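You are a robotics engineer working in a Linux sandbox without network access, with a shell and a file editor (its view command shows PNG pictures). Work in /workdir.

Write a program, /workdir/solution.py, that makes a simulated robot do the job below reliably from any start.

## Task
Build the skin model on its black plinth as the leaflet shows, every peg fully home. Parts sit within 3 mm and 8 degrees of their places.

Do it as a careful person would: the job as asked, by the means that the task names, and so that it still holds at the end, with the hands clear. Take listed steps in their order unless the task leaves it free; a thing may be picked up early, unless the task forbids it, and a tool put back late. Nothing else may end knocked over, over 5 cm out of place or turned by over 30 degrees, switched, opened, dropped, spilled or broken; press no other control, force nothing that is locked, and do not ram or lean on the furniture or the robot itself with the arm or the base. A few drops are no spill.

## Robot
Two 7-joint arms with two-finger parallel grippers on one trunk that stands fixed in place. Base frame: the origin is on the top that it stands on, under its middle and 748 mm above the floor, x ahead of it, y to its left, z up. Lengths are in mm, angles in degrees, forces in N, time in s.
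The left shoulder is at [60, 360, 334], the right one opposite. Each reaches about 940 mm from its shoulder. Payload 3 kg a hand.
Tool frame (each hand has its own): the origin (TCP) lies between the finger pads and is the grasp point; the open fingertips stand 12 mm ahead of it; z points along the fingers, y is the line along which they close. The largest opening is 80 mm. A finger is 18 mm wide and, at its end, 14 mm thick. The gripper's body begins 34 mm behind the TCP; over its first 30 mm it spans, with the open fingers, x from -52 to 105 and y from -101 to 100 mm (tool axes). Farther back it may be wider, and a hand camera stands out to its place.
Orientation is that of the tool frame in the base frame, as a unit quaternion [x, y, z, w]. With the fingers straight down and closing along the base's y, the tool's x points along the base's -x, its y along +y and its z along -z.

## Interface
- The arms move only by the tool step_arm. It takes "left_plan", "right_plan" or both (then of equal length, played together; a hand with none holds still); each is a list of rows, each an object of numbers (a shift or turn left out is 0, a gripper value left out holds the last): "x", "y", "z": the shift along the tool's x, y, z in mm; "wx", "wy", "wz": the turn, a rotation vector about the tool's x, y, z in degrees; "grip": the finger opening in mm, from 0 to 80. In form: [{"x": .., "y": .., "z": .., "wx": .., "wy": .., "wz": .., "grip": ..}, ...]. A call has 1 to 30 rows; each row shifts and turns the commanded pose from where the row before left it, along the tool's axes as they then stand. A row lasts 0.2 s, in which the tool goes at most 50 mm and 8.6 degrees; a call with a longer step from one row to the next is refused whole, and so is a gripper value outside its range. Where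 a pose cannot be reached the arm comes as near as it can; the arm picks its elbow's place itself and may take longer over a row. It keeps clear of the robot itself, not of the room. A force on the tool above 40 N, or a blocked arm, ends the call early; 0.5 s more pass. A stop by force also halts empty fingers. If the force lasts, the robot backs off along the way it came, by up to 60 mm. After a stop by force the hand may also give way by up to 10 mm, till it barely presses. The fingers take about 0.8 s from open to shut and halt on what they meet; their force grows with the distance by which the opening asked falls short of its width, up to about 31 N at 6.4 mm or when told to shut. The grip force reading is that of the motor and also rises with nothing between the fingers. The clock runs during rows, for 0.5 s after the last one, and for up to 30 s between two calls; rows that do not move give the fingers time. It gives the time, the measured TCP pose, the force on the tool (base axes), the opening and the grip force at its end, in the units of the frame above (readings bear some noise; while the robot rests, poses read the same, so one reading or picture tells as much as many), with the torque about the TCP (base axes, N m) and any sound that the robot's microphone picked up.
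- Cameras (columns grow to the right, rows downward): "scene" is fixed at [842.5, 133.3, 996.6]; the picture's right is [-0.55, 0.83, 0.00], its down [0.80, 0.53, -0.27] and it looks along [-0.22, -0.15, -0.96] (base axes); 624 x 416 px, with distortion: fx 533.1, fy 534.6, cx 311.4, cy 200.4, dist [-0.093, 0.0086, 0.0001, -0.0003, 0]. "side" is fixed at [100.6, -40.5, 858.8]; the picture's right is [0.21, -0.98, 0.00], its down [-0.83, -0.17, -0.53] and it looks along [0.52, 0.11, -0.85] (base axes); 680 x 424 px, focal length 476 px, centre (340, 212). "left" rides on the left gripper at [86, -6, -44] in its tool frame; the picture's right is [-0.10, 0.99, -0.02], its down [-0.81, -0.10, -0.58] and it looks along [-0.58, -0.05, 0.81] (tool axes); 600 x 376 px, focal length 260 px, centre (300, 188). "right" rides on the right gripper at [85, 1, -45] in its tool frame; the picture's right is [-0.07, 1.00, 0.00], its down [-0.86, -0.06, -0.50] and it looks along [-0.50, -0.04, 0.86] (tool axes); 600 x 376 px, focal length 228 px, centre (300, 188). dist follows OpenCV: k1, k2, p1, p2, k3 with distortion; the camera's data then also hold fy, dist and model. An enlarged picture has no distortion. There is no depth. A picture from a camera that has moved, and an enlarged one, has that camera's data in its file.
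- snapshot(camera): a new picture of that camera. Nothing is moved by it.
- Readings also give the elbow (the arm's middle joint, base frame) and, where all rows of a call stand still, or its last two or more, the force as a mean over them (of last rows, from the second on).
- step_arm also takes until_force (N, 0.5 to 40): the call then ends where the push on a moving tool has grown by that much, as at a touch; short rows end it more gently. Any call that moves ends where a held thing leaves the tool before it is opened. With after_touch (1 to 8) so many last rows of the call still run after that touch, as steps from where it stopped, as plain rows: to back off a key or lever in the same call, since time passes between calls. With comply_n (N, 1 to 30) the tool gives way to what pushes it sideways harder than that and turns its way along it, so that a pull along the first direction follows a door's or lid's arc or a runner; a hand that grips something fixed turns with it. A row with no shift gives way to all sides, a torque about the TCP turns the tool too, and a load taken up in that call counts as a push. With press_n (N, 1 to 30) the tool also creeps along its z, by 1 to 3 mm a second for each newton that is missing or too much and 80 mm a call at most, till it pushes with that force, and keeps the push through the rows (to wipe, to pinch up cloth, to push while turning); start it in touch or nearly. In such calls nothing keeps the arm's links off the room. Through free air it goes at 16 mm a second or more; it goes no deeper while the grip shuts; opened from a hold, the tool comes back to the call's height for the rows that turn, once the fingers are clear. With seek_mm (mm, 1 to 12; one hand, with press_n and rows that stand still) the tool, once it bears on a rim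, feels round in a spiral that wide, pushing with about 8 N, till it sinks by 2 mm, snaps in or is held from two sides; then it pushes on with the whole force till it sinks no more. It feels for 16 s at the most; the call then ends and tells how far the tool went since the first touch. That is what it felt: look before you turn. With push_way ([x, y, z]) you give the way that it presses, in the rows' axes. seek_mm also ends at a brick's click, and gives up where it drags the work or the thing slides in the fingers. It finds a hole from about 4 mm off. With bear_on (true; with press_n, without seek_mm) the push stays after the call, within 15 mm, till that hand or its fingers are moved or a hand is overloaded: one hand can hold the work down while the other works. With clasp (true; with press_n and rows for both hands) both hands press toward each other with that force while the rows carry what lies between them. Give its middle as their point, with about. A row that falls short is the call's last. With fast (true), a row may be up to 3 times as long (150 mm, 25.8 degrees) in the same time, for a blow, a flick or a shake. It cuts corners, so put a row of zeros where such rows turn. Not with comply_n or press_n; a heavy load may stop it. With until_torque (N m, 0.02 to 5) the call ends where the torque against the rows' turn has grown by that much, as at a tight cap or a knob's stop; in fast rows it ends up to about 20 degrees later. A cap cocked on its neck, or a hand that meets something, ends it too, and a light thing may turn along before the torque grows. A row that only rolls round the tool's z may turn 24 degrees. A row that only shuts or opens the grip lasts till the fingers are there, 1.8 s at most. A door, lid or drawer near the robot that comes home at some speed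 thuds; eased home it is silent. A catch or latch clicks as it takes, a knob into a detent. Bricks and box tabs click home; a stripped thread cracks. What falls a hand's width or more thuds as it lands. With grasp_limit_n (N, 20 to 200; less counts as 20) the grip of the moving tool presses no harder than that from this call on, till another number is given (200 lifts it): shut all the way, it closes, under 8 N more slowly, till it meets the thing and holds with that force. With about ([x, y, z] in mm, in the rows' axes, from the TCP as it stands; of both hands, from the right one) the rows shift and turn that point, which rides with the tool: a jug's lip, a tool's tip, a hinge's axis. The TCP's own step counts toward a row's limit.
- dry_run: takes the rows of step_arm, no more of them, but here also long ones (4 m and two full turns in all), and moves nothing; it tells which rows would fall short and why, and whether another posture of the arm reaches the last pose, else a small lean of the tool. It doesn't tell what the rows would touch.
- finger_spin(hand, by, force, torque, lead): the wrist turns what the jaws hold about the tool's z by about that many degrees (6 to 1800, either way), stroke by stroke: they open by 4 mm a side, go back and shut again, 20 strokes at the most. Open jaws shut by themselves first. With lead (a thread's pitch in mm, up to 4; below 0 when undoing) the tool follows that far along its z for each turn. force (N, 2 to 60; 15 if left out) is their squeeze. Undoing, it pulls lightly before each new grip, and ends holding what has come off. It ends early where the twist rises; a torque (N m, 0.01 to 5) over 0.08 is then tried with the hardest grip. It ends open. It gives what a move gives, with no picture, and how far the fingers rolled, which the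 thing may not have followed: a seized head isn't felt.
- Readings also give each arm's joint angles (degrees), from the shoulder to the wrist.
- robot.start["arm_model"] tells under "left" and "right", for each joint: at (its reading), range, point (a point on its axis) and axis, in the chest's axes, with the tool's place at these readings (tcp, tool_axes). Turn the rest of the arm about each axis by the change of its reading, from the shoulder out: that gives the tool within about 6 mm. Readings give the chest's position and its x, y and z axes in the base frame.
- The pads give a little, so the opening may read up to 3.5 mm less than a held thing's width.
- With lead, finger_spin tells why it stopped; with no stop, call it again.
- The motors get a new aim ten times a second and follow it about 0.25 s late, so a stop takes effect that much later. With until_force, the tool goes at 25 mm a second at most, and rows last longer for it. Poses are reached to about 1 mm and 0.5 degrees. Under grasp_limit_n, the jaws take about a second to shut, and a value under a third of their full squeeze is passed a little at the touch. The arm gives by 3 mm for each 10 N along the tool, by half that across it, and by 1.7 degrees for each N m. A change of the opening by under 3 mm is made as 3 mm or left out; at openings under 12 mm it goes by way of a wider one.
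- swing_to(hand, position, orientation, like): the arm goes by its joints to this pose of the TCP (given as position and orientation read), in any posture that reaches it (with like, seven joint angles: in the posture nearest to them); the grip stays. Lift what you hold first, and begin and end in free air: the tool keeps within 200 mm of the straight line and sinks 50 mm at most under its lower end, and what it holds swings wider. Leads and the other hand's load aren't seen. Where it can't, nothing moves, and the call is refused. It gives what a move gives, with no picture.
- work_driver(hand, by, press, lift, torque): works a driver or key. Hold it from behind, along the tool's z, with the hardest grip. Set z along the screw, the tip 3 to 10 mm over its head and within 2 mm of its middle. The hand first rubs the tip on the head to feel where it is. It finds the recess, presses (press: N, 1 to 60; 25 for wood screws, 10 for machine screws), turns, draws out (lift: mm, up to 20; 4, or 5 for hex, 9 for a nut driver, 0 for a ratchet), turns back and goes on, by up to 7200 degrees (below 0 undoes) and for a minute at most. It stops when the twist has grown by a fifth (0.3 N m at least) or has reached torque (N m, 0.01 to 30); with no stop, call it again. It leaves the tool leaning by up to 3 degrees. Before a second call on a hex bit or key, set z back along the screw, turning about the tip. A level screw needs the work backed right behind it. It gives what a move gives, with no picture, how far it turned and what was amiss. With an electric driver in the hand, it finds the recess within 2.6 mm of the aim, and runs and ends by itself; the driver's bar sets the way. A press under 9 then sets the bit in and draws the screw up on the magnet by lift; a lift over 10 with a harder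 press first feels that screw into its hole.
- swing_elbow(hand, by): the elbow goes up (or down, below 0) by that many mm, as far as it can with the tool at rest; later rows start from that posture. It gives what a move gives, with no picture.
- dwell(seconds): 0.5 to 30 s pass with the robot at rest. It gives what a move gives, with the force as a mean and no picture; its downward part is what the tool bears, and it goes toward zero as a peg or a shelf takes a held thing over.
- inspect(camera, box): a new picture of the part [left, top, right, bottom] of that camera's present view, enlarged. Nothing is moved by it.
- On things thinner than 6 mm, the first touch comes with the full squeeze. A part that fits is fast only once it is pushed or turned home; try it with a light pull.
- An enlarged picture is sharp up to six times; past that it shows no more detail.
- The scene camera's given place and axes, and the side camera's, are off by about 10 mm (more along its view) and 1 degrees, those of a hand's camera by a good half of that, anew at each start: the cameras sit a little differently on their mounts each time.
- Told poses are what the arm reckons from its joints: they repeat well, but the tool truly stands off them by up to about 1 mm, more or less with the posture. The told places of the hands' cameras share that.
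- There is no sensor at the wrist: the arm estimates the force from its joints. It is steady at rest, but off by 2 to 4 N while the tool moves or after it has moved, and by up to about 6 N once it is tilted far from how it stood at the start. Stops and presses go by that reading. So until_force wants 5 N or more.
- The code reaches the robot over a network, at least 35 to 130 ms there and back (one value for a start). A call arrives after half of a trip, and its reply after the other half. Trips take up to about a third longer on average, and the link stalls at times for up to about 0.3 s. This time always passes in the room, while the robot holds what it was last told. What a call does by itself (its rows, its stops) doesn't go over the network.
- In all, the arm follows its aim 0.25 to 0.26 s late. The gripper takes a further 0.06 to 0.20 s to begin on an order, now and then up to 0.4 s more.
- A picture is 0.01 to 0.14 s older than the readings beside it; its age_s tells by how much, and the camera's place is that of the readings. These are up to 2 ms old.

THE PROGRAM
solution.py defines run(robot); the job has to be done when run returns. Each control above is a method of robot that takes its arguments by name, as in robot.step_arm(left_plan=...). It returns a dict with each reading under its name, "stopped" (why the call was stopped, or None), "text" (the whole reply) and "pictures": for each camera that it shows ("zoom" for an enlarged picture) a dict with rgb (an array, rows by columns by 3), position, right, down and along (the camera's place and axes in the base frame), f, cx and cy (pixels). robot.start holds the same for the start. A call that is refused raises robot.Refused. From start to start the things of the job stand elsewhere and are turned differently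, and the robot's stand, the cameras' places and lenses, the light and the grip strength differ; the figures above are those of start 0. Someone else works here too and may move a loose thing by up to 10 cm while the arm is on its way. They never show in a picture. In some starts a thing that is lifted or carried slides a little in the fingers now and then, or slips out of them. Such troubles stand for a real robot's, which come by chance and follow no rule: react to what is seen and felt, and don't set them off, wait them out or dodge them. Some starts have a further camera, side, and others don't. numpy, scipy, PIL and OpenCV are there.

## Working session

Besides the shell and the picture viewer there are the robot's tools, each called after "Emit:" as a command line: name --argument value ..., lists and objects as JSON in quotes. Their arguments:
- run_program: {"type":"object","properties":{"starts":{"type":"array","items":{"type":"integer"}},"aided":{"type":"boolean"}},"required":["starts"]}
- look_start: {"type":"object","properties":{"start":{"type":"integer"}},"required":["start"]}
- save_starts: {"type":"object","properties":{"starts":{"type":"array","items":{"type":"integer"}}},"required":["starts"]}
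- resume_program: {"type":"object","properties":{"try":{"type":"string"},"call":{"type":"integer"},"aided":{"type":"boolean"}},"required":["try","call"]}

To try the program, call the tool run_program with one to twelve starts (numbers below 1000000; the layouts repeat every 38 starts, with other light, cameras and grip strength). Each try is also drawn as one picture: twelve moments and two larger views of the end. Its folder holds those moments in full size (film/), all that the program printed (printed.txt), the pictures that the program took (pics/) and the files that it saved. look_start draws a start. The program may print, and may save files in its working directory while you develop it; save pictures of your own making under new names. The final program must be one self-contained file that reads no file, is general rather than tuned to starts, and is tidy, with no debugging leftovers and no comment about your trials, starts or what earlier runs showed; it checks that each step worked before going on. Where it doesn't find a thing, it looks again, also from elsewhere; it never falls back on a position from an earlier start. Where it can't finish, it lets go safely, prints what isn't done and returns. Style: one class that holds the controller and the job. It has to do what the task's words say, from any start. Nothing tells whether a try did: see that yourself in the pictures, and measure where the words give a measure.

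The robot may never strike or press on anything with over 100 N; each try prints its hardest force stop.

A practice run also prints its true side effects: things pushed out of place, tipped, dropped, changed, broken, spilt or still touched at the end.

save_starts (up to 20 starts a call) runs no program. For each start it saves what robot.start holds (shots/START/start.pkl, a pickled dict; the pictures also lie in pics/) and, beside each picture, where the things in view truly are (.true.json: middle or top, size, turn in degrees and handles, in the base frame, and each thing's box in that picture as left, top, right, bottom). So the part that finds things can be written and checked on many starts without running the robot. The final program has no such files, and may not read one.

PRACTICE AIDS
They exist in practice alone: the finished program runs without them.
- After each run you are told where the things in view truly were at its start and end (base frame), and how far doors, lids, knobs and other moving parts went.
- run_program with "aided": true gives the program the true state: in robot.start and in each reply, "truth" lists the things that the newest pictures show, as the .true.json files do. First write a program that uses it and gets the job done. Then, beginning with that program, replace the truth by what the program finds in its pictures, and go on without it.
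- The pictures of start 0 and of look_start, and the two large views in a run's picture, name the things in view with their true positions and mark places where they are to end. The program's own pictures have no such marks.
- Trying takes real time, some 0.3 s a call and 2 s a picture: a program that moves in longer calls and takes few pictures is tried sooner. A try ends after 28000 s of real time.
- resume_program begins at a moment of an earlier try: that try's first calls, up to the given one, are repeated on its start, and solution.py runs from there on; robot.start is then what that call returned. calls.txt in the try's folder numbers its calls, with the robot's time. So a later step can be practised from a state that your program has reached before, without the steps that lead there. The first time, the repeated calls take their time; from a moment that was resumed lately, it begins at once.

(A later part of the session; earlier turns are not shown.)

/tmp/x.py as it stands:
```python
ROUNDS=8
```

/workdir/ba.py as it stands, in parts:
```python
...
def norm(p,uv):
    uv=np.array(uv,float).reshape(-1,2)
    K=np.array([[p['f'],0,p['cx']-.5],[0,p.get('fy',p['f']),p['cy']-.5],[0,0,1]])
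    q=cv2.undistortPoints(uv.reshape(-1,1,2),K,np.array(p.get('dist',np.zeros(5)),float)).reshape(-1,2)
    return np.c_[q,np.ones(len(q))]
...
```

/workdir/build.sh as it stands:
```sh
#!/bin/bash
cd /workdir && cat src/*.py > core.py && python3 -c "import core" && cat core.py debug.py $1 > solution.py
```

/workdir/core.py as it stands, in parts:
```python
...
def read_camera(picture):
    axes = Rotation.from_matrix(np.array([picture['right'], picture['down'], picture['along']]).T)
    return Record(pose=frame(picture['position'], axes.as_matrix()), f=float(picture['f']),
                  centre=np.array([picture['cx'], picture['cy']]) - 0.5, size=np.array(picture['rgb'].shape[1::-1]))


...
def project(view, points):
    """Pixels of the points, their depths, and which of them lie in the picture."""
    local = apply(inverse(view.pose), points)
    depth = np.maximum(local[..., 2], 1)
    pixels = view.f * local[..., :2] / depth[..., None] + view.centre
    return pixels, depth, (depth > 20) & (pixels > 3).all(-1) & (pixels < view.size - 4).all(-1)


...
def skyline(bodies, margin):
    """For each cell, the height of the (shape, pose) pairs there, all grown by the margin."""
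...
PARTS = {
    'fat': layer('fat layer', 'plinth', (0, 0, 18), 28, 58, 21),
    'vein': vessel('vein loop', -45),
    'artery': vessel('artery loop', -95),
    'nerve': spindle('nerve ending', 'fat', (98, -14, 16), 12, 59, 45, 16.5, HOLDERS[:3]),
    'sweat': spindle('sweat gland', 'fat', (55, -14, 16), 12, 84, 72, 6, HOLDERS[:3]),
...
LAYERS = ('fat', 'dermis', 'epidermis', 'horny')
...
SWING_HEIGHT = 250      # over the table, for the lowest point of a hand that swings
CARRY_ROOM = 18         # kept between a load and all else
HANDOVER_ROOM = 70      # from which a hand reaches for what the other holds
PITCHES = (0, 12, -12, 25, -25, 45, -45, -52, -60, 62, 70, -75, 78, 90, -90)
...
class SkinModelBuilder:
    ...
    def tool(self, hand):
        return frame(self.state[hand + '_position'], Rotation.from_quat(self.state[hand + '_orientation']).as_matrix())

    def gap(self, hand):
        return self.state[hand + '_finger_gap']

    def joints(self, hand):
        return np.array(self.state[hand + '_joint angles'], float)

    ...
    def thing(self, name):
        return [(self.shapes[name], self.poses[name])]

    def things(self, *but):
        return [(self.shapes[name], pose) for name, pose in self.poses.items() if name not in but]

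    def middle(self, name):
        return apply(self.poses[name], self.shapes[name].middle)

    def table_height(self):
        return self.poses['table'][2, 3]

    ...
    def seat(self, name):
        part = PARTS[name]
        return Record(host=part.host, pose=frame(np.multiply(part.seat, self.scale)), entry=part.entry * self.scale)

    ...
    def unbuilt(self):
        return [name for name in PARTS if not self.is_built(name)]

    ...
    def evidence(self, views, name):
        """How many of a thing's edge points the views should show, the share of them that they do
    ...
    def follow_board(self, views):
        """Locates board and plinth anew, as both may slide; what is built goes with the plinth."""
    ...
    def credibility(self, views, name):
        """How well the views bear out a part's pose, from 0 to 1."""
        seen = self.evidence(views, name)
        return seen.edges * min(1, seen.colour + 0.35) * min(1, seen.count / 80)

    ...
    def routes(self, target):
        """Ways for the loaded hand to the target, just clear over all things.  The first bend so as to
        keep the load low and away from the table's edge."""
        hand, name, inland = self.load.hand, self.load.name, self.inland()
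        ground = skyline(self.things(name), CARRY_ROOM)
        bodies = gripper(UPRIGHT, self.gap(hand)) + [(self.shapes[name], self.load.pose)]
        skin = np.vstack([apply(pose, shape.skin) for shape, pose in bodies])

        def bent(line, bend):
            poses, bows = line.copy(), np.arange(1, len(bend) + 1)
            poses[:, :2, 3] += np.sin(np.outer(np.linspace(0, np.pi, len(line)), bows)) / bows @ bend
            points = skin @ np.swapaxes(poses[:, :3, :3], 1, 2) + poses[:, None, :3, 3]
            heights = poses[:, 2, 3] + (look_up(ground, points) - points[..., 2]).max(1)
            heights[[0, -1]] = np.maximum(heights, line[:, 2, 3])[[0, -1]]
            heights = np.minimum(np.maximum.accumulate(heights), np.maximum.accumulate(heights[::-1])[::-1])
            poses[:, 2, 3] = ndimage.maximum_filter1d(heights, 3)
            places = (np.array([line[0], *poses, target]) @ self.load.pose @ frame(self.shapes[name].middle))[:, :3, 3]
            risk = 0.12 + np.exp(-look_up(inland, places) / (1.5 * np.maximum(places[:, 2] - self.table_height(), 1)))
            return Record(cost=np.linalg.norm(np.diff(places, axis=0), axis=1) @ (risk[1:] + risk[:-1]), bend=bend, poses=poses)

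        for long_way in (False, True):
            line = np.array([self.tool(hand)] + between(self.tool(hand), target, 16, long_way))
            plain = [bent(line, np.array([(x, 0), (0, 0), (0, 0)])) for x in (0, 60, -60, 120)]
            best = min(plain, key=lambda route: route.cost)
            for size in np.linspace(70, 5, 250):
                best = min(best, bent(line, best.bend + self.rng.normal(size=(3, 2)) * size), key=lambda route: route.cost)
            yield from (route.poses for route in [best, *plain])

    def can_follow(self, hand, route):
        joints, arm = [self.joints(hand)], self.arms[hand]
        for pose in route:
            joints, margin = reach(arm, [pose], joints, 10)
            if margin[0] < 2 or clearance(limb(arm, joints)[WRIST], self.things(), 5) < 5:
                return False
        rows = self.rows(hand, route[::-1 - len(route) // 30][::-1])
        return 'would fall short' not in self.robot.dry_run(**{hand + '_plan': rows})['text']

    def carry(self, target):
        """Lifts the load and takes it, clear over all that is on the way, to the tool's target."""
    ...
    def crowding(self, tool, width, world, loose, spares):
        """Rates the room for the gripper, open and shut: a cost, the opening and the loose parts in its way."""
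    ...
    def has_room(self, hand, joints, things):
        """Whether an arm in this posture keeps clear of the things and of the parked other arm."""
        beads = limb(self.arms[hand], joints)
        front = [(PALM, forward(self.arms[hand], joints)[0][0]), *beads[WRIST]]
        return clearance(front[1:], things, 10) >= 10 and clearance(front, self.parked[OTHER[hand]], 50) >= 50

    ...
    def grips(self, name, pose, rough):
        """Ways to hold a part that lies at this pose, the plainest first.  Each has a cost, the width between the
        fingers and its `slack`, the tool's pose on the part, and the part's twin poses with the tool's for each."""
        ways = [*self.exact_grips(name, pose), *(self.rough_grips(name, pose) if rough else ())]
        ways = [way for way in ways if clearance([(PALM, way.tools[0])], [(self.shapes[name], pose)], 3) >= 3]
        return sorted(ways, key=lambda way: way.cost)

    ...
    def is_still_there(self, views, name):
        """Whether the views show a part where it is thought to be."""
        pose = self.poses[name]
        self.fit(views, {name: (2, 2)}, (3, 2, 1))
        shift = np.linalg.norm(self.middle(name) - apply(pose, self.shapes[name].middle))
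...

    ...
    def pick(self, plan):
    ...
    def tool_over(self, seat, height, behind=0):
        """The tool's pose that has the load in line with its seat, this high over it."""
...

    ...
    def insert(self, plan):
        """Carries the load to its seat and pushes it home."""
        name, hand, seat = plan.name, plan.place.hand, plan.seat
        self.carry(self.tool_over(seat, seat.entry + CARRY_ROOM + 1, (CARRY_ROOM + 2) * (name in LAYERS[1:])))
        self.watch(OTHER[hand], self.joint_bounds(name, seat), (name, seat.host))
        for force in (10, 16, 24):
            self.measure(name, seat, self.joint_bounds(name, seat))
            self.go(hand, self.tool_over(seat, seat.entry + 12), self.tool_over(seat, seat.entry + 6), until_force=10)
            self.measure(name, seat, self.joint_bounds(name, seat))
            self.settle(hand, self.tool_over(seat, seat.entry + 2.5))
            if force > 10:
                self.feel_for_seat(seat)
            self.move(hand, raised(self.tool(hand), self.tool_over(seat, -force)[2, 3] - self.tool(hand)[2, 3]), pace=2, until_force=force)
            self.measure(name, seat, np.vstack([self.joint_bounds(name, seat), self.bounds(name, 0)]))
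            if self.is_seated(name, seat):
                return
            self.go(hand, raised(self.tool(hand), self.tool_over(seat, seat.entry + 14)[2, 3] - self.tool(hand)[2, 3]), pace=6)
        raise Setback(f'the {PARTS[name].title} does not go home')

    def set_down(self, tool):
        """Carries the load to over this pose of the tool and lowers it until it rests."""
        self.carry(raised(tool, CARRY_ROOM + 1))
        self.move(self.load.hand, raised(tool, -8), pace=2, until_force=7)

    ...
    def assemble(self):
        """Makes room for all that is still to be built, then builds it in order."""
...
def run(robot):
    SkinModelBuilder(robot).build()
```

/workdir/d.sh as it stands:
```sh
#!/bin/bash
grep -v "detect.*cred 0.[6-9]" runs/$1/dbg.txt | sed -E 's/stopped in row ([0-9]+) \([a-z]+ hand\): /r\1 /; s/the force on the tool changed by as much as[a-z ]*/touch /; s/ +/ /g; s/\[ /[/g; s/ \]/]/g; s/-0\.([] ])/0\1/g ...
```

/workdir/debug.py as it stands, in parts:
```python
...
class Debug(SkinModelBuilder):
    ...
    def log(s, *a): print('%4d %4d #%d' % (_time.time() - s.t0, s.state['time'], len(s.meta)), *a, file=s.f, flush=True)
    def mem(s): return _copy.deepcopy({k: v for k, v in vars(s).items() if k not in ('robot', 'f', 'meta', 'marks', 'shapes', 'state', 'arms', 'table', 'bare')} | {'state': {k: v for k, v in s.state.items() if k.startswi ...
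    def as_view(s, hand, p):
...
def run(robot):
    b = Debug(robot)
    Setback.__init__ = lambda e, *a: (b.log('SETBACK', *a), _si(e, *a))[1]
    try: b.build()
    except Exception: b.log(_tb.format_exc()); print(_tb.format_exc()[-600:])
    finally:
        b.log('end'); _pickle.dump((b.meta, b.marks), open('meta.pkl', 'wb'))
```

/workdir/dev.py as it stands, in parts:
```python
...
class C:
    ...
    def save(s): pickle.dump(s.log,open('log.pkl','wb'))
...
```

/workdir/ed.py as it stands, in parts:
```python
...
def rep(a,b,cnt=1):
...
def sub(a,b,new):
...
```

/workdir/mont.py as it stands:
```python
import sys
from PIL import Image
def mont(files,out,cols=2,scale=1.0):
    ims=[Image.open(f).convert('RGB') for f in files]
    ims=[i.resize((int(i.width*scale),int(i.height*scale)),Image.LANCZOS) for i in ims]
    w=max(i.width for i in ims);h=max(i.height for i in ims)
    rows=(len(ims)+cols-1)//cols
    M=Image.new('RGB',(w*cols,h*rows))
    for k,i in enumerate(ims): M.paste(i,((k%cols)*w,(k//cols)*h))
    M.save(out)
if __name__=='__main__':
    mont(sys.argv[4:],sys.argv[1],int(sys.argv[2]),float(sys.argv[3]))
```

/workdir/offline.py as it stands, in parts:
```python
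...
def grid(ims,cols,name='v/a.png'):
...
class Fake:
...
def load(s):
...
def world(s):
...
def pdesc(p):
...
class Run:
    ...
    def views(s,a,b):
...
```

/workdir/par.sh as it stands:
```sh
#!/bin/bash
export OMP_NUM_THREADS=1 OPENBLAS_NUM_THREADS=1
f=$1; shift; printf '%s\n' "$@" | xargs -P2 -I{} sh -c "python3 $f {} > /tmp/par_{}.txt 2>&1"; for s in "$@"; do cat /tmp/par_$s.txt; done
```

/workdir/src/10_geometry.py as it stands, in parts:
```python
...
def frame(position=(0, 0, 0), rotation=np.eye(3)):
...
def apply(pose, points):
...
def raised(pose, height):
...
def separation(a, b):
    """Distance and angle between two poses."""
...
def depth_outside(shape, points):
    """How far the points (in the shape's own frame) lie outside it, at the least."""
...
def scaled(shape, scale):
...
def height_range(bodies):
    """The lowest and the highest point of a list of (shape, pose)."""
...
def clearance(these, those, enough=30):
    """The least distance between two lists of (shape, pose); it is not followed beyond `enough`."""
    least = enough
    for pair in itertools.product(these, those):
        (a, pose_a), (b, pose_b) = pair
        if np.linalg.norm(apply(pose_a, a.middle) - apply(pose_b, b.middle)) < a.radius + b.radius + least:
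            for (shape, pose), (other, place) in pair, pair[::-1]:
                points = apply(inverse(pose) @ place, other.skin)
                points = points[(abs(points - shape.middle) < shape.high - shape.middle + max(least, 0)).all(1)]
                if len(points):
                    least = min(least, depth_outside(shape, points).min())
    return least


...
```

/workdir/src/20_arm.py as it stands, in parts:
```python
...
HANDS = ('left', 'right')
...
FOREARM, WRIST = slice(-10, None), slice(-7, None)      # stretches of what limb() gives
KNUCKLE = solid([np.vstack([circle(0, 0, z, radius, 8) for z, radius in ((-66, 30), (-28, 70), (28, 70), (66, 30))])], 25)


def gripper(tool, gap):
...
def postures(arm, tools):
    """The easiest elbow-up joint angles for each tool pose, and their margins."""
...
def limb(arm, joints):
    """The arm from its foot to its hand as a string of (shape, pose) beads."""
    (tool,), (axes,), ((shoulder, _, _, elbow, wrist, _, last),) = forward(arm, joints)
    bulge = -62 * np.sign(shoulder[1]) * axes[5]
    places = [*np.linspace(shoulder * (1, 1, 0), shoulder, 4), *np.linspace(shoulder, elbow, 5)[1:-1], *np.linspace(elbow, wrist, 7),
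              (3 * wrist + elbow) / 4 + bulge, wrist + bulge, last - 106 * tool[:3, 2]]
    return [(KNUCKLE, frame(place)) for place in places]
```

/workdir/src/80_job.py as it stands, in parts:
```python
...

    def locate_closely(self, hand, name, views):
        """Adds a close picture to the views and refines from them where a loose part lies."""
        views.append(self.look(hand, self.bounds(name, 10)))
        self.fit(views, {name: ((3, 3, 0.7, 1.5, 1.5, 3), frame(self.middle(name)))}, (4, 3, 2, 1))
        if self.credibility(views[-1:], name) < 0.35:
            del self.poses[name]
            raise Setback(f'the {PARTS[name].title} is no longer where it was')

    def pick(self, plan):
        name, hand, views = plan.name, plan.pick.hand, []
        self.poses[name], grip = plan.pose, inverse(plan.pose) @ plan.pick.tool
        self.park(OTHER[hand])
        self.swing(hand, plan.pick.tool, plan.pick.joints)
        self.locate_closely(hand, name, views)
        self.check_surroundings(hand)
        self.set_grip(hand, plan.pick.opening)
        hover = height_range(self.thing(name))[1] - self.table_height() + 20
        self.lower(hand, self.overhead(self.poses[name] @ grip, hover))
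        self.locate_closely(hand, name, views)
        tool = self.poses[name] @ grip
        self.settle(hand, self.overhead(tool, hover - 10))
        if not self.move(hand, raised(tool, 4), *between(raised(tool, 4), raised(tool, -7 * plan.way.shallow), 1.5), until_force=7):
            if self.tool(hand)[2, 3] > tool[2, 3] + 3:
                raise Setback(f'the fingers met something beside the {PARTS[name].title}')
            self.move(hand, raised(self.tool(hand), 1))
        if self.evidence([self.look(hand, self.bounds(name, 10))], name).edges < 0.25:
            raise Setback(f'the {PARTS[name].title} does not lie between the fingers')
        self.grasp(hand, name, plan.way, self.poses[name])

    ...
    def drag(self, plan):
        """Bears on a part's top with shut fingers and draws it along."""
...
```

```bash
cd /workdir && cat > t2.py <<'EOF'
from offline import *
import sys
def sim(B,tag=''):
    t=time.time(); out=[]
    def tr(p):
        B.poses[p.name]=B.poses[p.seat.host]@p.seat.pose
        aside=p.seat.host in('table','holders')
        if aside or p.cost>5.9: out.append(pdesc(p)+('->%s'%B.middle(p.name)[:2].round() if aside else ''))
    def dr(p):
        B.poses[p.name]=K.frame(p.shift)@B.poses[p.name]; out.append('DRAG %s %s %s'%(p.name,p.start.hand[0],p.shift[:2].round()))
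    B.transfer=tr; B.drag=dr; B.survey=lambda:0
    try: B.assemble()
    except K.Setback as e: out.append('FAIL '+str(e))
    print(tag,'%.0fs'%(time.time()-t),'; '.join(out),flush=True)
if __name__=='__main__':
    for s in map(int,sys.argv[1:]): sim(world(s),s)
EOF
cat > a.py <<'EOF'
from t2 import *
import cProfile,pstats
B=world(int(sys.argv[1]))
cProfile.run('sim(B)','/tmp/p%s'%sys.argv[1]); pstats.Stats('/tmp/p%s'%sys.argv[1]).sort_stats('cumtime').print_stats(22)
EOF
./par.sh a.py 0 16 | cut -c1-200 | grep -v "^$"
```

```text
 136s DRAG epidermis l [  3. -20.]; epidermis l c9.0 x-9 z28 p0 o16/16 ->[373. 433.]; horny l c1.0 x-0 z17 p0 o16/16 ->[629. 489.]
Mon Jan  4 19:37:04 2027    /tmp/p0
         155613392 function calls (155612528 primitive calls) in 136.130 seconds
   Ordered by: cumulative time
   List reduced from 297 to 22 due to restriction <22>
   ncalls  tottime  percall  cumtime  percall filename:lineno(function)
        1    0.000    0.000  136.130  136.130 {built-in method builtins.exec}
        1    0.000    0.000  136.130  136.130 <string>:1(<module>)
        1    0.000    0.000  136.130  136.130 /workdir/t2.py:3(sim)
        1    0.000    0.000  136.130  136.130 /workdir/core.py:1646(assemble)
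    11165    0.212    0.000  128.477    0.012 /workdir/core.py:1179(stations)
      101    0.130    0.001  123.006    1.218 /workdir/core.py:1238(plan)
        3    0.000    0.000   80.397   26.799 /workdir/core.py:1633(set_aside)
   634818   20.785    0.000   79.729    0.000 /workdir/core.py:170(clearance)
       10    0.002    0.000   72.740    7.274 /workdir/core.py:1260(rehearse)
        3    0.000    0.000   70.620   23.540 /workdir/core.py:1346(plan_aside)
    14315    0.715    0.000   54.244    0.004 /workdir/core.py:1152(crowding)
        4    0.000    0.000   46.657   11.664 {built-in method builtins.next}
     8060    5.922    0.001   44.209    0.005 /workdir/core.py:282(reach)
     4030    0.124    0.000   32.486    0.008 /workdir/core.py:304(postures)
    10910    0.059    0.000   28.990    0.003 /workdir/core.py:1173(has_room)
 10041966   23.905    0.000   25.266    0.000 /workdir/core.py:32(apply)
   199140    7.197    0.000   13.074    0.000 /workdir/core.py:270(forward)
   179563    3.419    0.000   11.794    0.000 /workdir/core.py:44(rotation_between)
        1    0.003    0.003    9.776    9.776 /workdir/core.py:1358(plan_drag)
  2841909    7.580    0.000    7.580    0.000 {method 'reduce' of 'numpy.ufunc' objects}
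 137s horny l c4.9 x0 z17 p12 o8/16 ->[333. 416.]; epidermis l c5.9 x-18 z19 p25 o16/16 
Mon Jan  4 19:37:05 2027    /tmp/p16
         156788074 function calls (156787786 primitive calls) in 137.042 seconds
   Ordered by: cumulative time
   List reduced from 266 to 22 due to restriction <22>
   ncalls  tottime  percall  cumtime  percall filename:lineno(function)
        1    0.000    0.000  137.042  137.042 {built-in method builtins.exec}
        1    0.000    0.000  137.042  137.042 <string>:1(<module>)
        1    0.000    0.000  137.042  137.042 /workdir/t2.py:3(sim)
        1    0.000    0.000  137.042  137.042 /workdir/core.py:1646(assemble)
       81    0.116    0.001  134.778    1.664 /workdir/core.py:1238(plan)
     4769    0.203    0.000  132.569    0.028 /workdir/core.py:1179(stations)
       10    0.002    0.000  112.855   11.286 /workdir/core.py:1260(rehearse)
        1    0.000    0.000   82.626   82.626 /workdir/core.py:1633(set_aside)
        1    0.000    0.000   82.625   82.625 /workdir/core.py:1346(plan_aside)
    11612    8.776    0.001   71.109    0.006 /workdir/core.py:282(reach)
   295963   14.961    0.000   58.182    0.000 /workdir/core.py:170(clearance)
     5806    0.151    0.000   52.099    0.009 /workdir/core.py:304(postures)
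        2    0.000    0.000   37.493   18.747 {built-in method builtins.next}
    12958    0.069    0.000   35.237    0.003 /workdir/core.py:1173(has_room)
     6442    0.343    0.000   25.024    0.004 /workdir/core.py:1152(crowding)
   256009    6.345    0.000   24.062    0.000 /workdir/core.py:44(rotation_between)
  7966342   18.091    0.000   19.174    0.000 /workdir/core.py:32(apply)
   281380   10.162    0.000   18.100    0.000 /workdir/core.py:270(forward)
```

```bash
cd /workdir && cat > a.py <<'EOF'
from ed import *
sub('''    least = enough
''','''    return least
''','''    def balls(bodies):
        return np.reshape([[*apply(pose, shape.middle), shape.radius] for shape, pose in bodies], (-1, 4))

    least, a, b = enough, balls(these)[:, None], balls(those)
    gaps = np.linalg.norm((a - b)[..., :3], axis=2) - (a + b)[..., 3]
    for i, j in np.argwhere(gaps < enough):
        for (shape, pose), (other, place) in (these[i], those[j]), (those[j], these[i]):
            points = apply(inverse(pose) @ place, other.skin)
            points = points[(abs(points - shape.middle) < shape.size / 2 + max(least, 0)).all(1)]
            if len(points):
                least = min(least, depth_outside(shape, points).min())
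''')
EOF
python3 a.py && ./build.sh /tmp/x.py && cat > a.py <<'EOF'
from t2 import *
B=world(0); n='epidermis'; P=B.poses[n]; oth={k:v for k,v in B.poses.items() if k!=n}
for w in B.grips(n,P,True):
    for t in w.tools:
        o=B.crowding(t,w.width,oth,B.unbuilt(),(16,8))
        if o.cost<np.inf:
            for h in K.HANDS:
                J,m=K.postures(B.arms[h],[t]); 
                if m[0]>6: print('%.1f %.1f'%(w.cost,o.cost),h,m,t[:3,0],[round(K.clearance([b],B.things(n),30)) for b in K.limb(B.arms[h],J)[K.WRIST]],o.in_way)
EOF
python3 a.py; ./d.sh 014_start0 | grep PLAN | head -3
```

```text
5.3 12.2 left [19.69] [-0.22 -0.89  0.39] [30, 30, 30, 30, 30, 30, 30] {'hair'}
5.3 12.2 right [33.82] [-0.22 -0.89  0.39] [19, 13, 14, 16, -35, -29, 30] {'hair'}
5.3 13.2 left [11.22] [ 0.22  0.89 -0.39] [30, 30, 30, 30, 30, 30, 30] {'hair'}
5.3 13.2 right [27.25] [ 0.22  0.89 -0.39] [29, 24, 24, 23, -28, -26, 30] {'hair'}
5.6 0.7 left [14.24] [ 0.92 -0.38  0.03] [30, 30, 30, 19, 9, -28, 30] set()
5.6 0.7 right [57.73] [ 0.92 -0.38  0.03] [30, 30, 30, 30, 9, -11, 30] set()
5.6 0.5 left [11.82] [ 0.99 -0.13  0.04] [30, 30, 18, 0, 8, -33, 30] set()
5.6 0.5 right [57.7] [ 0.99 -0.13  0.04] [30, 30, 30, 30, 2, -17, 30] set()
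5.6 0.7 left [10.69] [0.99 0.12 0.04] [30, 30, 11, -7, 10, -33, 30] set()
5.6 0.7 right [57.03] [0.99 0.12 0.04] [30, 30, 30, 30, 3, -15, 30] set()
5.6 3.0 left [10.11] [0.93 0.37 0.02] [30, 30, 2, -22, 21, -26, 30] set()
5.6 3.0 right [56.32] [0.93 0.37 0.02] [30, 30, 30, 30, 1, -15, 30] set()
5.9 11.5 left [19.34] [-0.22 -0.89  0.39] [30, 30, 30, 30, 30, 30, 30] {'hair'}
5.9 11.5 right [34.04] [-0.22 -0.89  0.39] [20, 13, 16, 17, -34, -28, 30] {'hair'}
5.9 12.3 left [11.86] [ 0.22  0.89 -0.39] [30, 30, 30, 30, 30, 30, 30] {'hair'}
5.9 12.3 right [27.21] [ 0.22  0.89 -0.39] [30, 24, 25, 24, -28, -24, 30] {'hair'}
#16 PLAN epidermis->table l c7.4 x-9 z29 p12 o23/23 [372 200.5 7.1]
#36 PLAN epidermis->table l c9.0 x-9 z29 p12 o23/23 [354.1 204.1 2.3]
#56 PLAN epidermis->table l c6.4 x-9 z29 p12 o23/23 [354 204.1 5.1]
```

```bash
cd /workdir && cat > a.py <<'EOF'
from t2 import *
for d in ('014_start0','013_start0','014_start6','014_start11','013_start2','013_start4','013_start5','014_start7','014_start8','014_start16'):
    R=Run(d); worst=[]
    for i in range(17,len(R.meta)):
        B=R.at(i)
        for h in K.HANDS:
            c=[round(K.clearance([b],B.thing('leaflet'),30)) for b in K.limb(B.arms[h],B.joints(h))[K.WRIST]]
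            if min(c)<10: worst.append((min(c),i,h,c,B.tool(h)[:3,3].round().tolist()))
    for w in sorted(worst)[:2]: print(d,w)
ims=[]
for s in (0,3,5):
    B=K.SkinModelBuilder(Fake(s))
    for cam in ('scene','side'):
        if cam not in B.state['pictures']: continue
        p=B.state['pictures'][cam]; v=K.read_camera(p); im=np.array(p['rgb']).copy()
        for h in K.HANDS:
            for k,(sh,P) in enumerate(K.limb(B.arms[h],B.joints(h))[K.WRIST]):
                px=K.project(v,K.apply(P,sh.corners))[0]; cv2.polylines(im,[cv2.convexHull(px.astype(np.int32))],True,(255,0,0) if k in(4,5) else (0,160,0),1)
        ims.append(cv2.resize(im,(624,416)))
grid(ims[:4],2)
EOF
python3 a.py
```

```text
014_start0 (-27, 19, 'left', [30, 30, 30, 18, 9, -27, 30], [367.0, 190.0, 22.0])
014_start0 (-14, 18, 'left', [30, 30, 30, 28, 28, -14, 30], [367.0, 192.0, 55.0])
013_start0 (-12, 18, 'left', [30, 30, 30, 28, 28, -12, 30], [367.0, 191.0, 55.0])
014_start6 (-13, 18, 'right', [30, 30, 30, 30, 14, -13, 30], [343.0, 57.0, 59.0])
014_start6 (3, 38, 'left', [30, 30, 30, 30, 27, 3, 30], [342.0, 56.0, 28.0])
014_start11 (3, 84, 'left', [28, 30, 30, 30, 3, 30, 30], [582.0, 24.0, 100.0])
014_start11 (3, 85, 'left', [28, 30, 30, 30, 3, 30, 30], [582.0, 24.0, 100.0])
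013_start4 (-8, 88, 'right', [30, 30, 21, 30, -8, 28, 30], [352.0, 256.0, 41.0])
```

View /workdir/v/a.png

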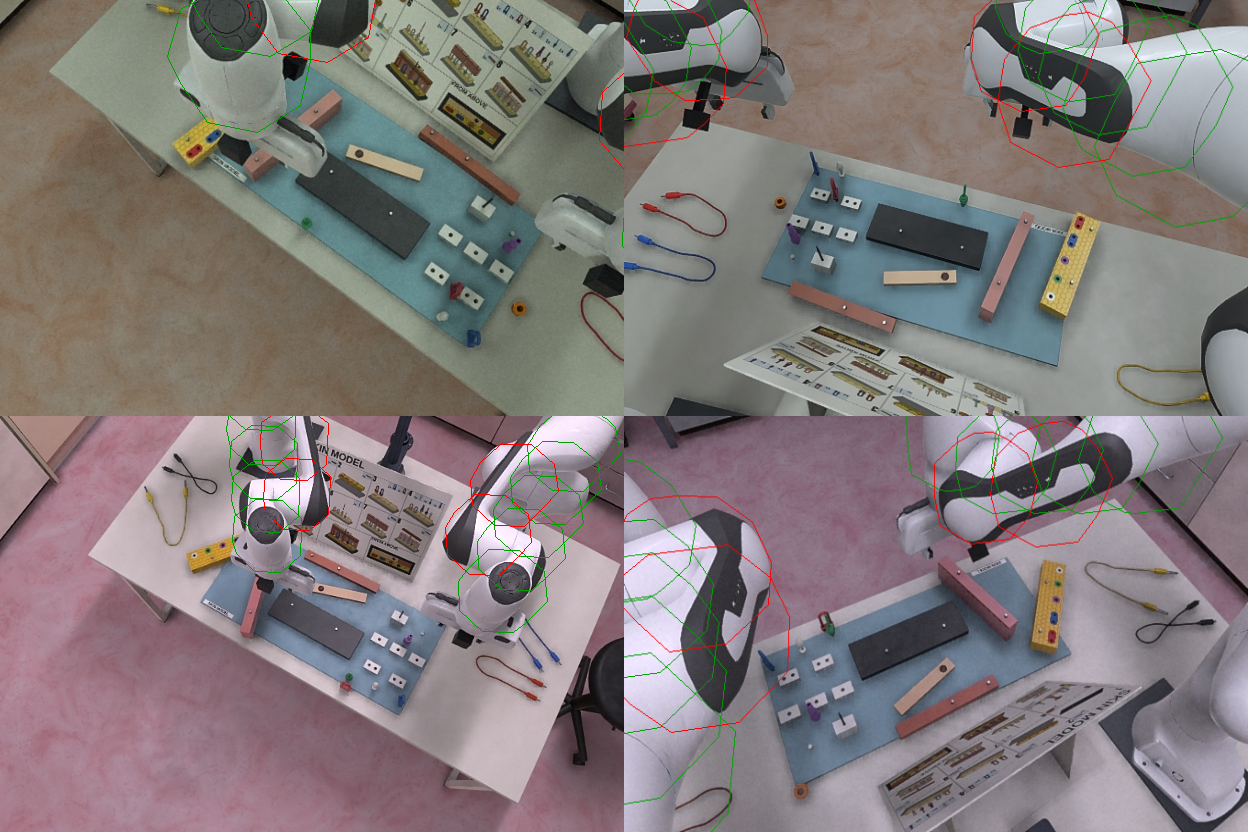

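```bash
cd /workdir && cat > a.py <<'EOF'
from ed import *
sub('''    bulge = -62''',None,'''    bulge = -78 * np.sign(shoulder[1]) * axes[5]
    places = [*np.linspace(shoulder * (1, 1, 0), shoulder, 4), *np.linspace(shoulder, elbow, 5)[1:-1],
              *np.linspace(elbow, wrist, 7), last - 106 * tool[:3, 2]]
    return [(KNUCKLE, frame(place)) for place in places] + [(HUB, frame(place + bulge)) for place in (places[-4], wrist)]
''')
rep('''(66, 30))])], 25)
''','''(66, 30))])], 25)
HUB = scaled(KNUCKLE, 0.74)
''')
rep("clearance(front[1:], things, 10) >= 10","clearance(front[1:], things, 2) >= 2")
rep("clearance(limb(arm, joints)[WRIST], self.things(), 5) < 5","clearance(limb(arm, joints)[WRIST], self.things(), 0) < -5")
EOF
python3 a.py && ./build.sh /tmp/x.py && cat > a.py <<'EOF'
from t2 import *
for d,i,h in (('014_start0',19,'left'),('014_start6',18,'right'),('013_start4',88,'right')):
    R=Run(d); B=R.at(i)
    for dz in (0,-10,-20,-30): print(d,dz,[round(K.clearance([(b[0],K.raised(b[1],dz))],B.thing('leaflet'),30)) for b in K.limb(B.arms[h],B.joints(h))[K.WRIST]])
EOF
python3 a.py; grep -i "block" runs/014_start6/dbg.txt | head -3; ./d.sh 014_start0 | sed -n 3,12p;  ./par.sh t2.py 0 6
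```

```text
014_start0 0 [30, 30, 30, 18, 30, 30, -20]
014_start0 -10 [30, 30, 30, 14, 30, 30, -25]
014_start0 -20 [30, 30, 25, 9, 30, 25, -30]
014_start0 -30 [30, 30, 20, 4, 30, 15, -35]
014_start6 0 [30, 30, 30, 30, 30, 30, -7]
014_start6 -10 [30, 30, 30, 30, 30, 30, -12]
014_start6 -20 [30, 30, 30, 30, 30, 30, -17]
014_start6 -30 [30, 30, 30, 27, 30, 21, -22]
013_start4 0 [30, 30, 21, 30, 30, 20, 30]
013_start4 -10 [30, 22, 20, 30, 30, 10, 30]
013_start4 -20 [30, 17, 15, 27, 30, 0, 30]
013_start4 -30 [24, 10, 11, 22, 30, -10, 30]
 479   96 #19    stop right stopped in row 1 (right hand): the arm was blocked; the commanded pose is n [343.4  57.6  42.4] [-0.9 -1.1  1.4]
1932 1214 #283 SETBACK the dermis block does not go home
2007 1273 #299 SETBACK there is no room to take hold of the dermis block
#16 PLAN epidermis->table l c7.4 x-9 z29 p12 o23/23 [372 200.5 7.1]
#17 close [0 0 .3 .8 .1 0] .94
#19 close [0 0 0 -.2 0 0] .85
#19 stop left r8 touch [366.2 191.3 20.9] [0 -.7 .2]
#20 SETBACK the fingers did not close on the epidermis layer
#20 grasp .0 7.4 ev .27 169
#20 survey
#36 still epidermis False .20
#36 surveyed; missing [] next 'fat'
#36 PLAN epidermis->table l c9.0 x-9 z29 p12 o23/23 [354.1 204.1 2.3]
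0 91s DRAG epidermis r [  3. -20.]; epidermis l c9.0 x-9 z28 p0 o16/16 ->[373. 433.]; horny l c1.0 x-0 z17 p0 o16/16 ->[629. 489.]
6 50s epidermis l c8.4 x-9 z29 p12 o16/16 ->[400. 492.]; horny l c3.2 x-0 z17 p25 o16/16 ->[396. 100.]; vein l c7.4 x6 z60 p70 o16/16 
```

```bash
cd /workdir && sed -i 's/HUB = scaled(KNUCKLE, 0.74)/HUB = scaled(KNUCKLE, 0.64)/' src/20_arm.py && ./build.sh /tmp/x.py && cat > a.py <<'EOF'
from t2 import *
if sys.argv[1]=='0': sim(world(0),0); sim(world(18),18)
else:
    R=Run('014_start6'); k=[m for m in R.marks if m[1]==299][0]; B,V=R.views(283,299); old=dict(B.poses); t=time.time(); B.follow_board(V); print(time.time()-t)
    for n in ('board','holders','plinth'): print(n,(B.poses[n]-old[n])[:3,3],K.separation(B.poses[n],old[n]),B.evidence(V,n))
    for n in K.PARTS:
        if n in B.poses: print(n,B.is_still_there(V,n),'%.2f'%B.credibility(V,n),end='; ')
    new=dict(B.poses); B=R.at(299,k[2]); B.poses=dict(new,dermis=B.poses['dermis']); print(B.middle('dermis'),B.poses['dermis'][:3,:3],B.middle('plinth')); sim(B)
EOF
./par.sh a.py 0 1
```

```text
0 74s epidermis r c7.3 x-9 z29 p12 o16/16 ->[ 476. -427.]; horny l c1.5 x-0 z17 p0 o16/16 ->[392. 461.]
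18 42s horny r c2.0 x0 z17 p0 o16/16 ->[ 570. -382.]; vein l c8.9 x0 z50 p78 o16/16 
0.7747251987457275
board [-6.81  4.12  0.01] (np.float64(7.961296738257081), np.float64(1.08617441770831)) namespace(count=1878, edges=np.float64(0.9258323795359399), colour=np.float64(0.8884056868121009))
holders [-6.68  4.23 -0.  ] (np.float64(7.906928331803447), np.float64(1.0881231305164483)) namespace(count=4177, edges=np.float64(0.8163875499851379), colour=np.float64(0.0))
plinth [-2.69  1.85  0.01] (np.float64(3.2637850181110744), np.float64(0.7556653062491002)) namespace(count=1634, edges=np.float64(0.546683035476776), colour=np.float64(0.63467047345571))
fat True 0.67; vein True 0.54; artery True 0.49; nerve True 0.55; sweat True 0.59; follicle True 0.42; oil True 0.54; hair True 0.76; dermis False 0.07; epidermis True 0.75; horny True 0.86; [469.5   62.49  35.25] [[ 0.26  0.75  0.61]
 [-0.96  0.21  0.17]
 [-0.   -0.63  0.78]] [536.95  80.81  13.89]
 21s DRAG dermis l [-61. -51.]; dermis rR c3.2 x-0 z46 p39 o16/16 ->[ 526. -163.]
```

```bash
cd /workdir
cat > t4.py <<'EOF'
from offline import *
import sys
for s in map(int,sys.argv[1:]):
    B=world(s); B.robot.dry_run=lambda **k:{'text':''}
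    im=np.clip(K.skyline(B.things(),0)*1.5+120,0,255)*(0.5+0.5*B.table); im=cv2.cvtColor(cv2.resize(im.T.astype(np.uint8),None,fx=2,fy=2),cv2.COLOR_GRAY2RGB)
    def tr(p):
        h=p.pick.hand; T=p.pick.tool; B.poses[p.name]=p.pose
        B.state.update({h+'_position':T[:3,3],h+'_orientation':K.Rotation.from_matrix(T[:3,:3]).as_quat(),h+'_joint angles':p.pick.joints,h+'_finger_gap':p.way.width})
        B.load=K.Record(name=p.name,hand=h,pose=K.inverse(T)@p.pose)
        tgt=B.tool_over(p.seat,p.seat.entry+K.CARRY_ROOM+1,(K.CARRY_ROOM+2)*(p.name in K.LAYERS[1:])) if p.seat.entry else K.raised(p.place.tool,K.CARRY_ROOM+1)
        t=time.time()
        for k,r in enumerate(B.routes(tgt)):
            if B.can_follow(h,r): break
        else: k='NONE'
        low=[int(K.height_range([(B.shapes[p.name],q@B.load.pose)])[0]-B.table_height()) for q in r]
        print(s,p.name,h[0],k,'%.1fs'%(time.time()-t),len(r),low[::3],low[-1])
        P=(r@B.load.pose@K.frame(B.shapes[p.name].middle))[:,:3,3]; px=((P-K.GRID_ORIGIN)/K.CELL*2)[:,1::-1].astype(np.int32)
        cv2.polylines(im,[px],False,tuple(map(int,np.random.randint(0,255,3))),2); cv2.putText(im,p.name[:3],tuple(px[0]),0,.4,(255,0,0))
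        B.load=None; B.poses[p.name]=B.poses[p.seat.host]@p.seat.pose
    B.transfer=tr; B.assemble(); Image.fromarray(im).save(f'v/r{s}.png')
EOF
./par.sh t4.py 7 3; python3 mont.py v/a.png 1 1 v/r7.png v/r3.png
```

```text
7 vein l 0 0.2s 10 [35, 34, 26, 18] 18
7 epidermis l 0 0.4s 28 [25, 31, 38, 40, 40, 29, 29, 18, 18, 18] 18
7 horny l 0 0.4s 30 [25, 43, 43, 62, 79, 61, 40, 40, 40, 18] 18
7 fat r 0 0.4s 23 [75, 81, 82, 83, 91, 92, 57, 51] 52
7 vein l 0 0.5s 31 [42, 42, 59, 52, 53, 65, 71, 71, 70, 70, 71] 71
7 artery l 0 0.2s 11 [25, 37, 72, 107] 107
7 nerve l 0 0.2s 8 [25, 70, 71] 71
7 sweat l 0 0.2s 10 [25, 25, 70, 71] 71
7 follicle l 0 0.3s 20 [40, 40, 40, 43, 70, 70, 77] 77
7 oil l 0 0.3s 24 [25, 40, 61, 70, 79, 105, 130, 135] 135
7 hair l 0 0.3s 18 [61, 61, 61, 61, 61, 110] 135
7 dermis r 0 0.3s 14 [25, 70, 78, 78, 104] 104
7 epidermis l 0 0.4s 33 [18, 18, 25, 40, 40, 40, 40, 61, 87, 119, 148] 148
7 horny l 0 0.4s 34 [18, 25, 26, 33, 61, 87, 105, 105, 113, 133, 144, 153] 153
3 epidermis l 0 0.4s 28 [39, 39, 40, 42, 43, 62, 118, 103, 40, 18] 18
3 horny l 0 0.4s 29 [26, 26, 43, 48, 62, 62, 56, 54, 43, 33] 31
3 fat r 0 0.4s 23 [19, 23, 80, 90, 83, 50, 51, 51] 52
3 vein l 0 0.4s 24 [40, 40, 40, 40, 40, 40, 40, 71] 72
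3 artery l 0 0.3s 19 [97, 97, 97, 97, 97, 97, 108] 108
3 nerve l 0 0.2s 11 [26, 39, 70, 71] 71
3 sweat l 0 0.2s 10 [26, 70, 70, 71] 71
3 follicle l 0 0.3s 18 [40, 40, 40, 40, 56, 71] 77
3 oil l 0 0.3s 26 [26, 77, 77, 78, 78, 78, 99, 123, 136] 136
3 hair l 0 0.3s 18 [62, 62, 62, 62, 62, 112] 136
3 dermis r 0 0.3s 17 [26, 26, 71, 71, 105, 105] 105
3 epidermis l 0 0.4s 30 [18, 18, 40, 40, 40, 62, 62, 80, 101, 149] 149
3 horny l 5 0.7s 32 [26, 40, 40, 40, 40, 40, 40, 62, 71, 112, 154] 154
```

View /workdir/v/a.png

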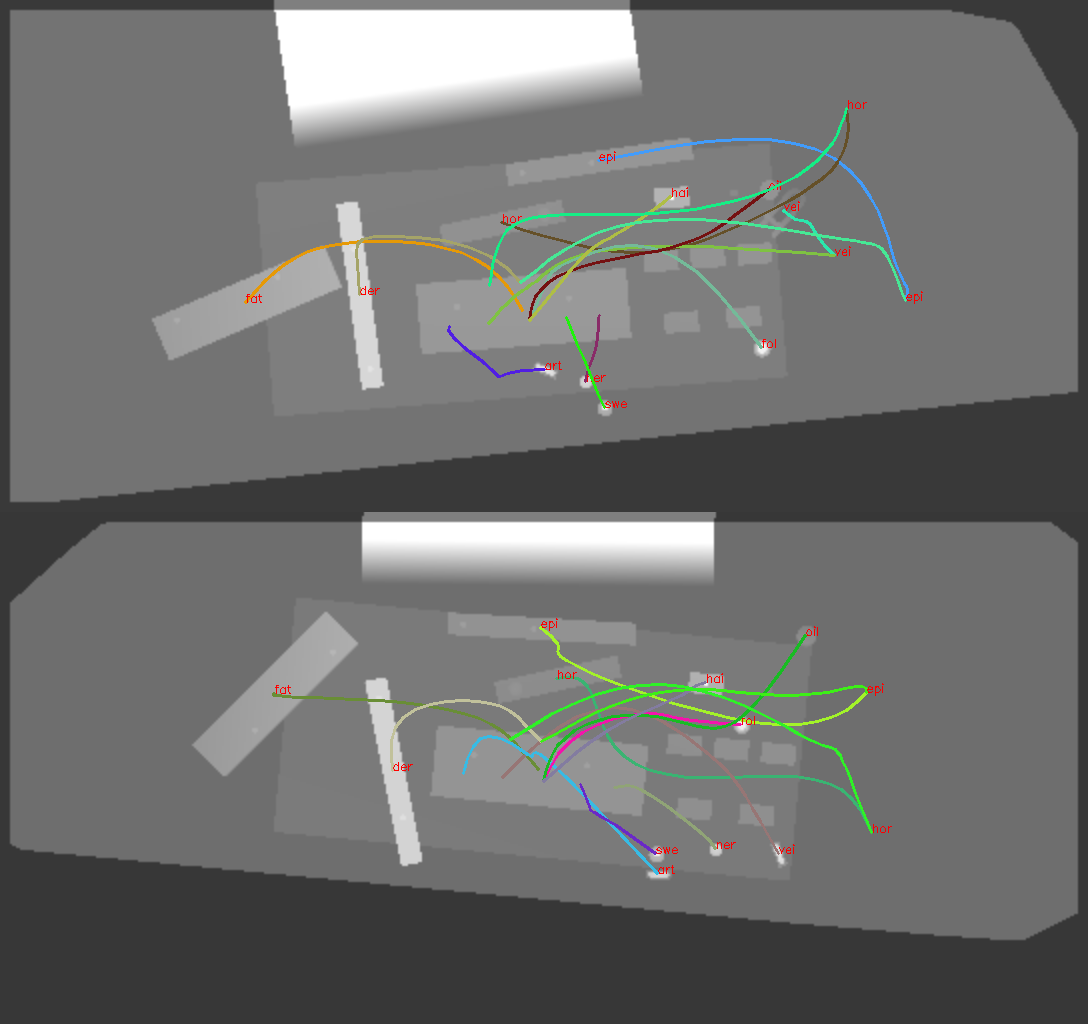

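```bash
cd /workdir && cat > a.py <<'EOF'
from ed import *
sub("CARRY_ROOM = 18 ","HANDOVER_ROOM","CARRY_ROOM = {name: 20 if name in LAYERS else 14 for name in PARTS}     # kept between a load and all else\n")
rep("ground = skyline(self.things(name), CARRY_ROOM)","ground = np.maximum(skyline(self.things(name), CARRY_ROOM[name]), self.table_height() + 26)")
rep("self.tool_over(seat, seat.entry + CARRY_ROOM + 1, (CARRY_ROOM + 2) * (name in LAYERS[1:]))","self.tool_over(seat, seat.entry + CARRY_ROOM[name] + 4, 36 * (name in LAYERS[1:]))")
rep("self.carry(raised(tool, CARRY_ROOM + 1))","self.carry(raised(tool, CARRY_ROOM[self.load.name]))")
EOF
python3 a.py && sed -i 's/K.CARRY_ROOM+1,(K.CARRY_ROOM+2)/K.CARRY_ROOM[p.name]+4,36/; s/K.CARRY_ROOM+1/K.CARRY_ROOM[p.name]/' t4.py && ./build.sh /tmp/x.py && ./par.sh t4.py 4 2 | grep -v " 0 0.[0-9]s.* [0-9][0-9]$"; grep -h "grasp" runs/014*/dbg.txt | awk '{print $(NF-1)}' | sort | head -8 | xargs
```

```text
4 oil r 0 0.3s 25 [26, 61, 61, 61, 61, 61, 61, 113, 133] 133
4 hair l 0 0.3s 19 [57, 57, 57, 57, 57, 70, 133] 133
4 dermis l 0 0.2s 13 [44, 45, 45, 45, 104] 104
4 epidermis r 0 0.4s 27 [82, 82, 129, 129, 129, 137, 137, 150, 146] 142
4 horny l 0 0.4s 30 [26, 42, 63, 63, 94, 94, 101, 101, 126, 145] 156
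2 oil l 0 0.3s 24 [25, 34, 34, 34, 34, 68, 98, 128] 129
2 hair l 0 0.3s 17 [54, 54, 54, 54, 70, 129] 129
2 dermis l 0 0.3s 14 [33, 44, 44, 49, 100] 100
2 epidermis l 5 0.7s 27 [85, 85, 86, 125, 125, 125, 132, 151, 142] 136
2 horny r 0 0.4s 26 [27, 27, 27, 30, 67, 101, 101, 109, 151] 151
0.27 0.58 0.59 0.63 0.65 0.67 0.68 0.70
```

```bash
cd /workdir && sed -i 's/name).edges < 0.25:/name).edges < 0.38:/' src/80_job.py && cat > a.py <<'EOF'
s=open('debug.py').read()
s=s.replace("    def locate_closely(","""    def drag(s, p):
        s.log('DRAG', p.name, p.start.hand, p.start.tool[:3, 3], p.start.tool[:3, 2], p.shift); super().drag(p)
    def can_follow(s, h, r):
        ok = super().can_follow(h, r)
        if not ok: s.log('   route refused')
        return ok
    def feel_for_seat(s, seat):
        super().feel_for_seat(seat); s.log('   feel', s.state['text'][:200].replace('\\n', ' '))
    def follow_board(s, v):
        a = dict(s.poses); super().follow_board(v); d = np.array([separation(a[n], s.poses[n])[0] for n in ('holders', 'plinth')])
        if d.max() > .8: s.log('   SHIFT', d)
    def locate_closely(""",1)
s=s.replace("b.log('SETBACK', *a)","b.log('SETBACK', *a, *([b.tool(h)[:3, 3].round() for h in HANDS] if 'slip' in a[0] or 'hand' in a[0] else []))")
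s=s.replace("'table', 'bare')}","'table', 'bare', 'parked', 'failures')}")
open('debug.py','w').write(s)
EOF
python3 a.py && ./build.sh /tmp/x.py
```

```text
(no output)
```

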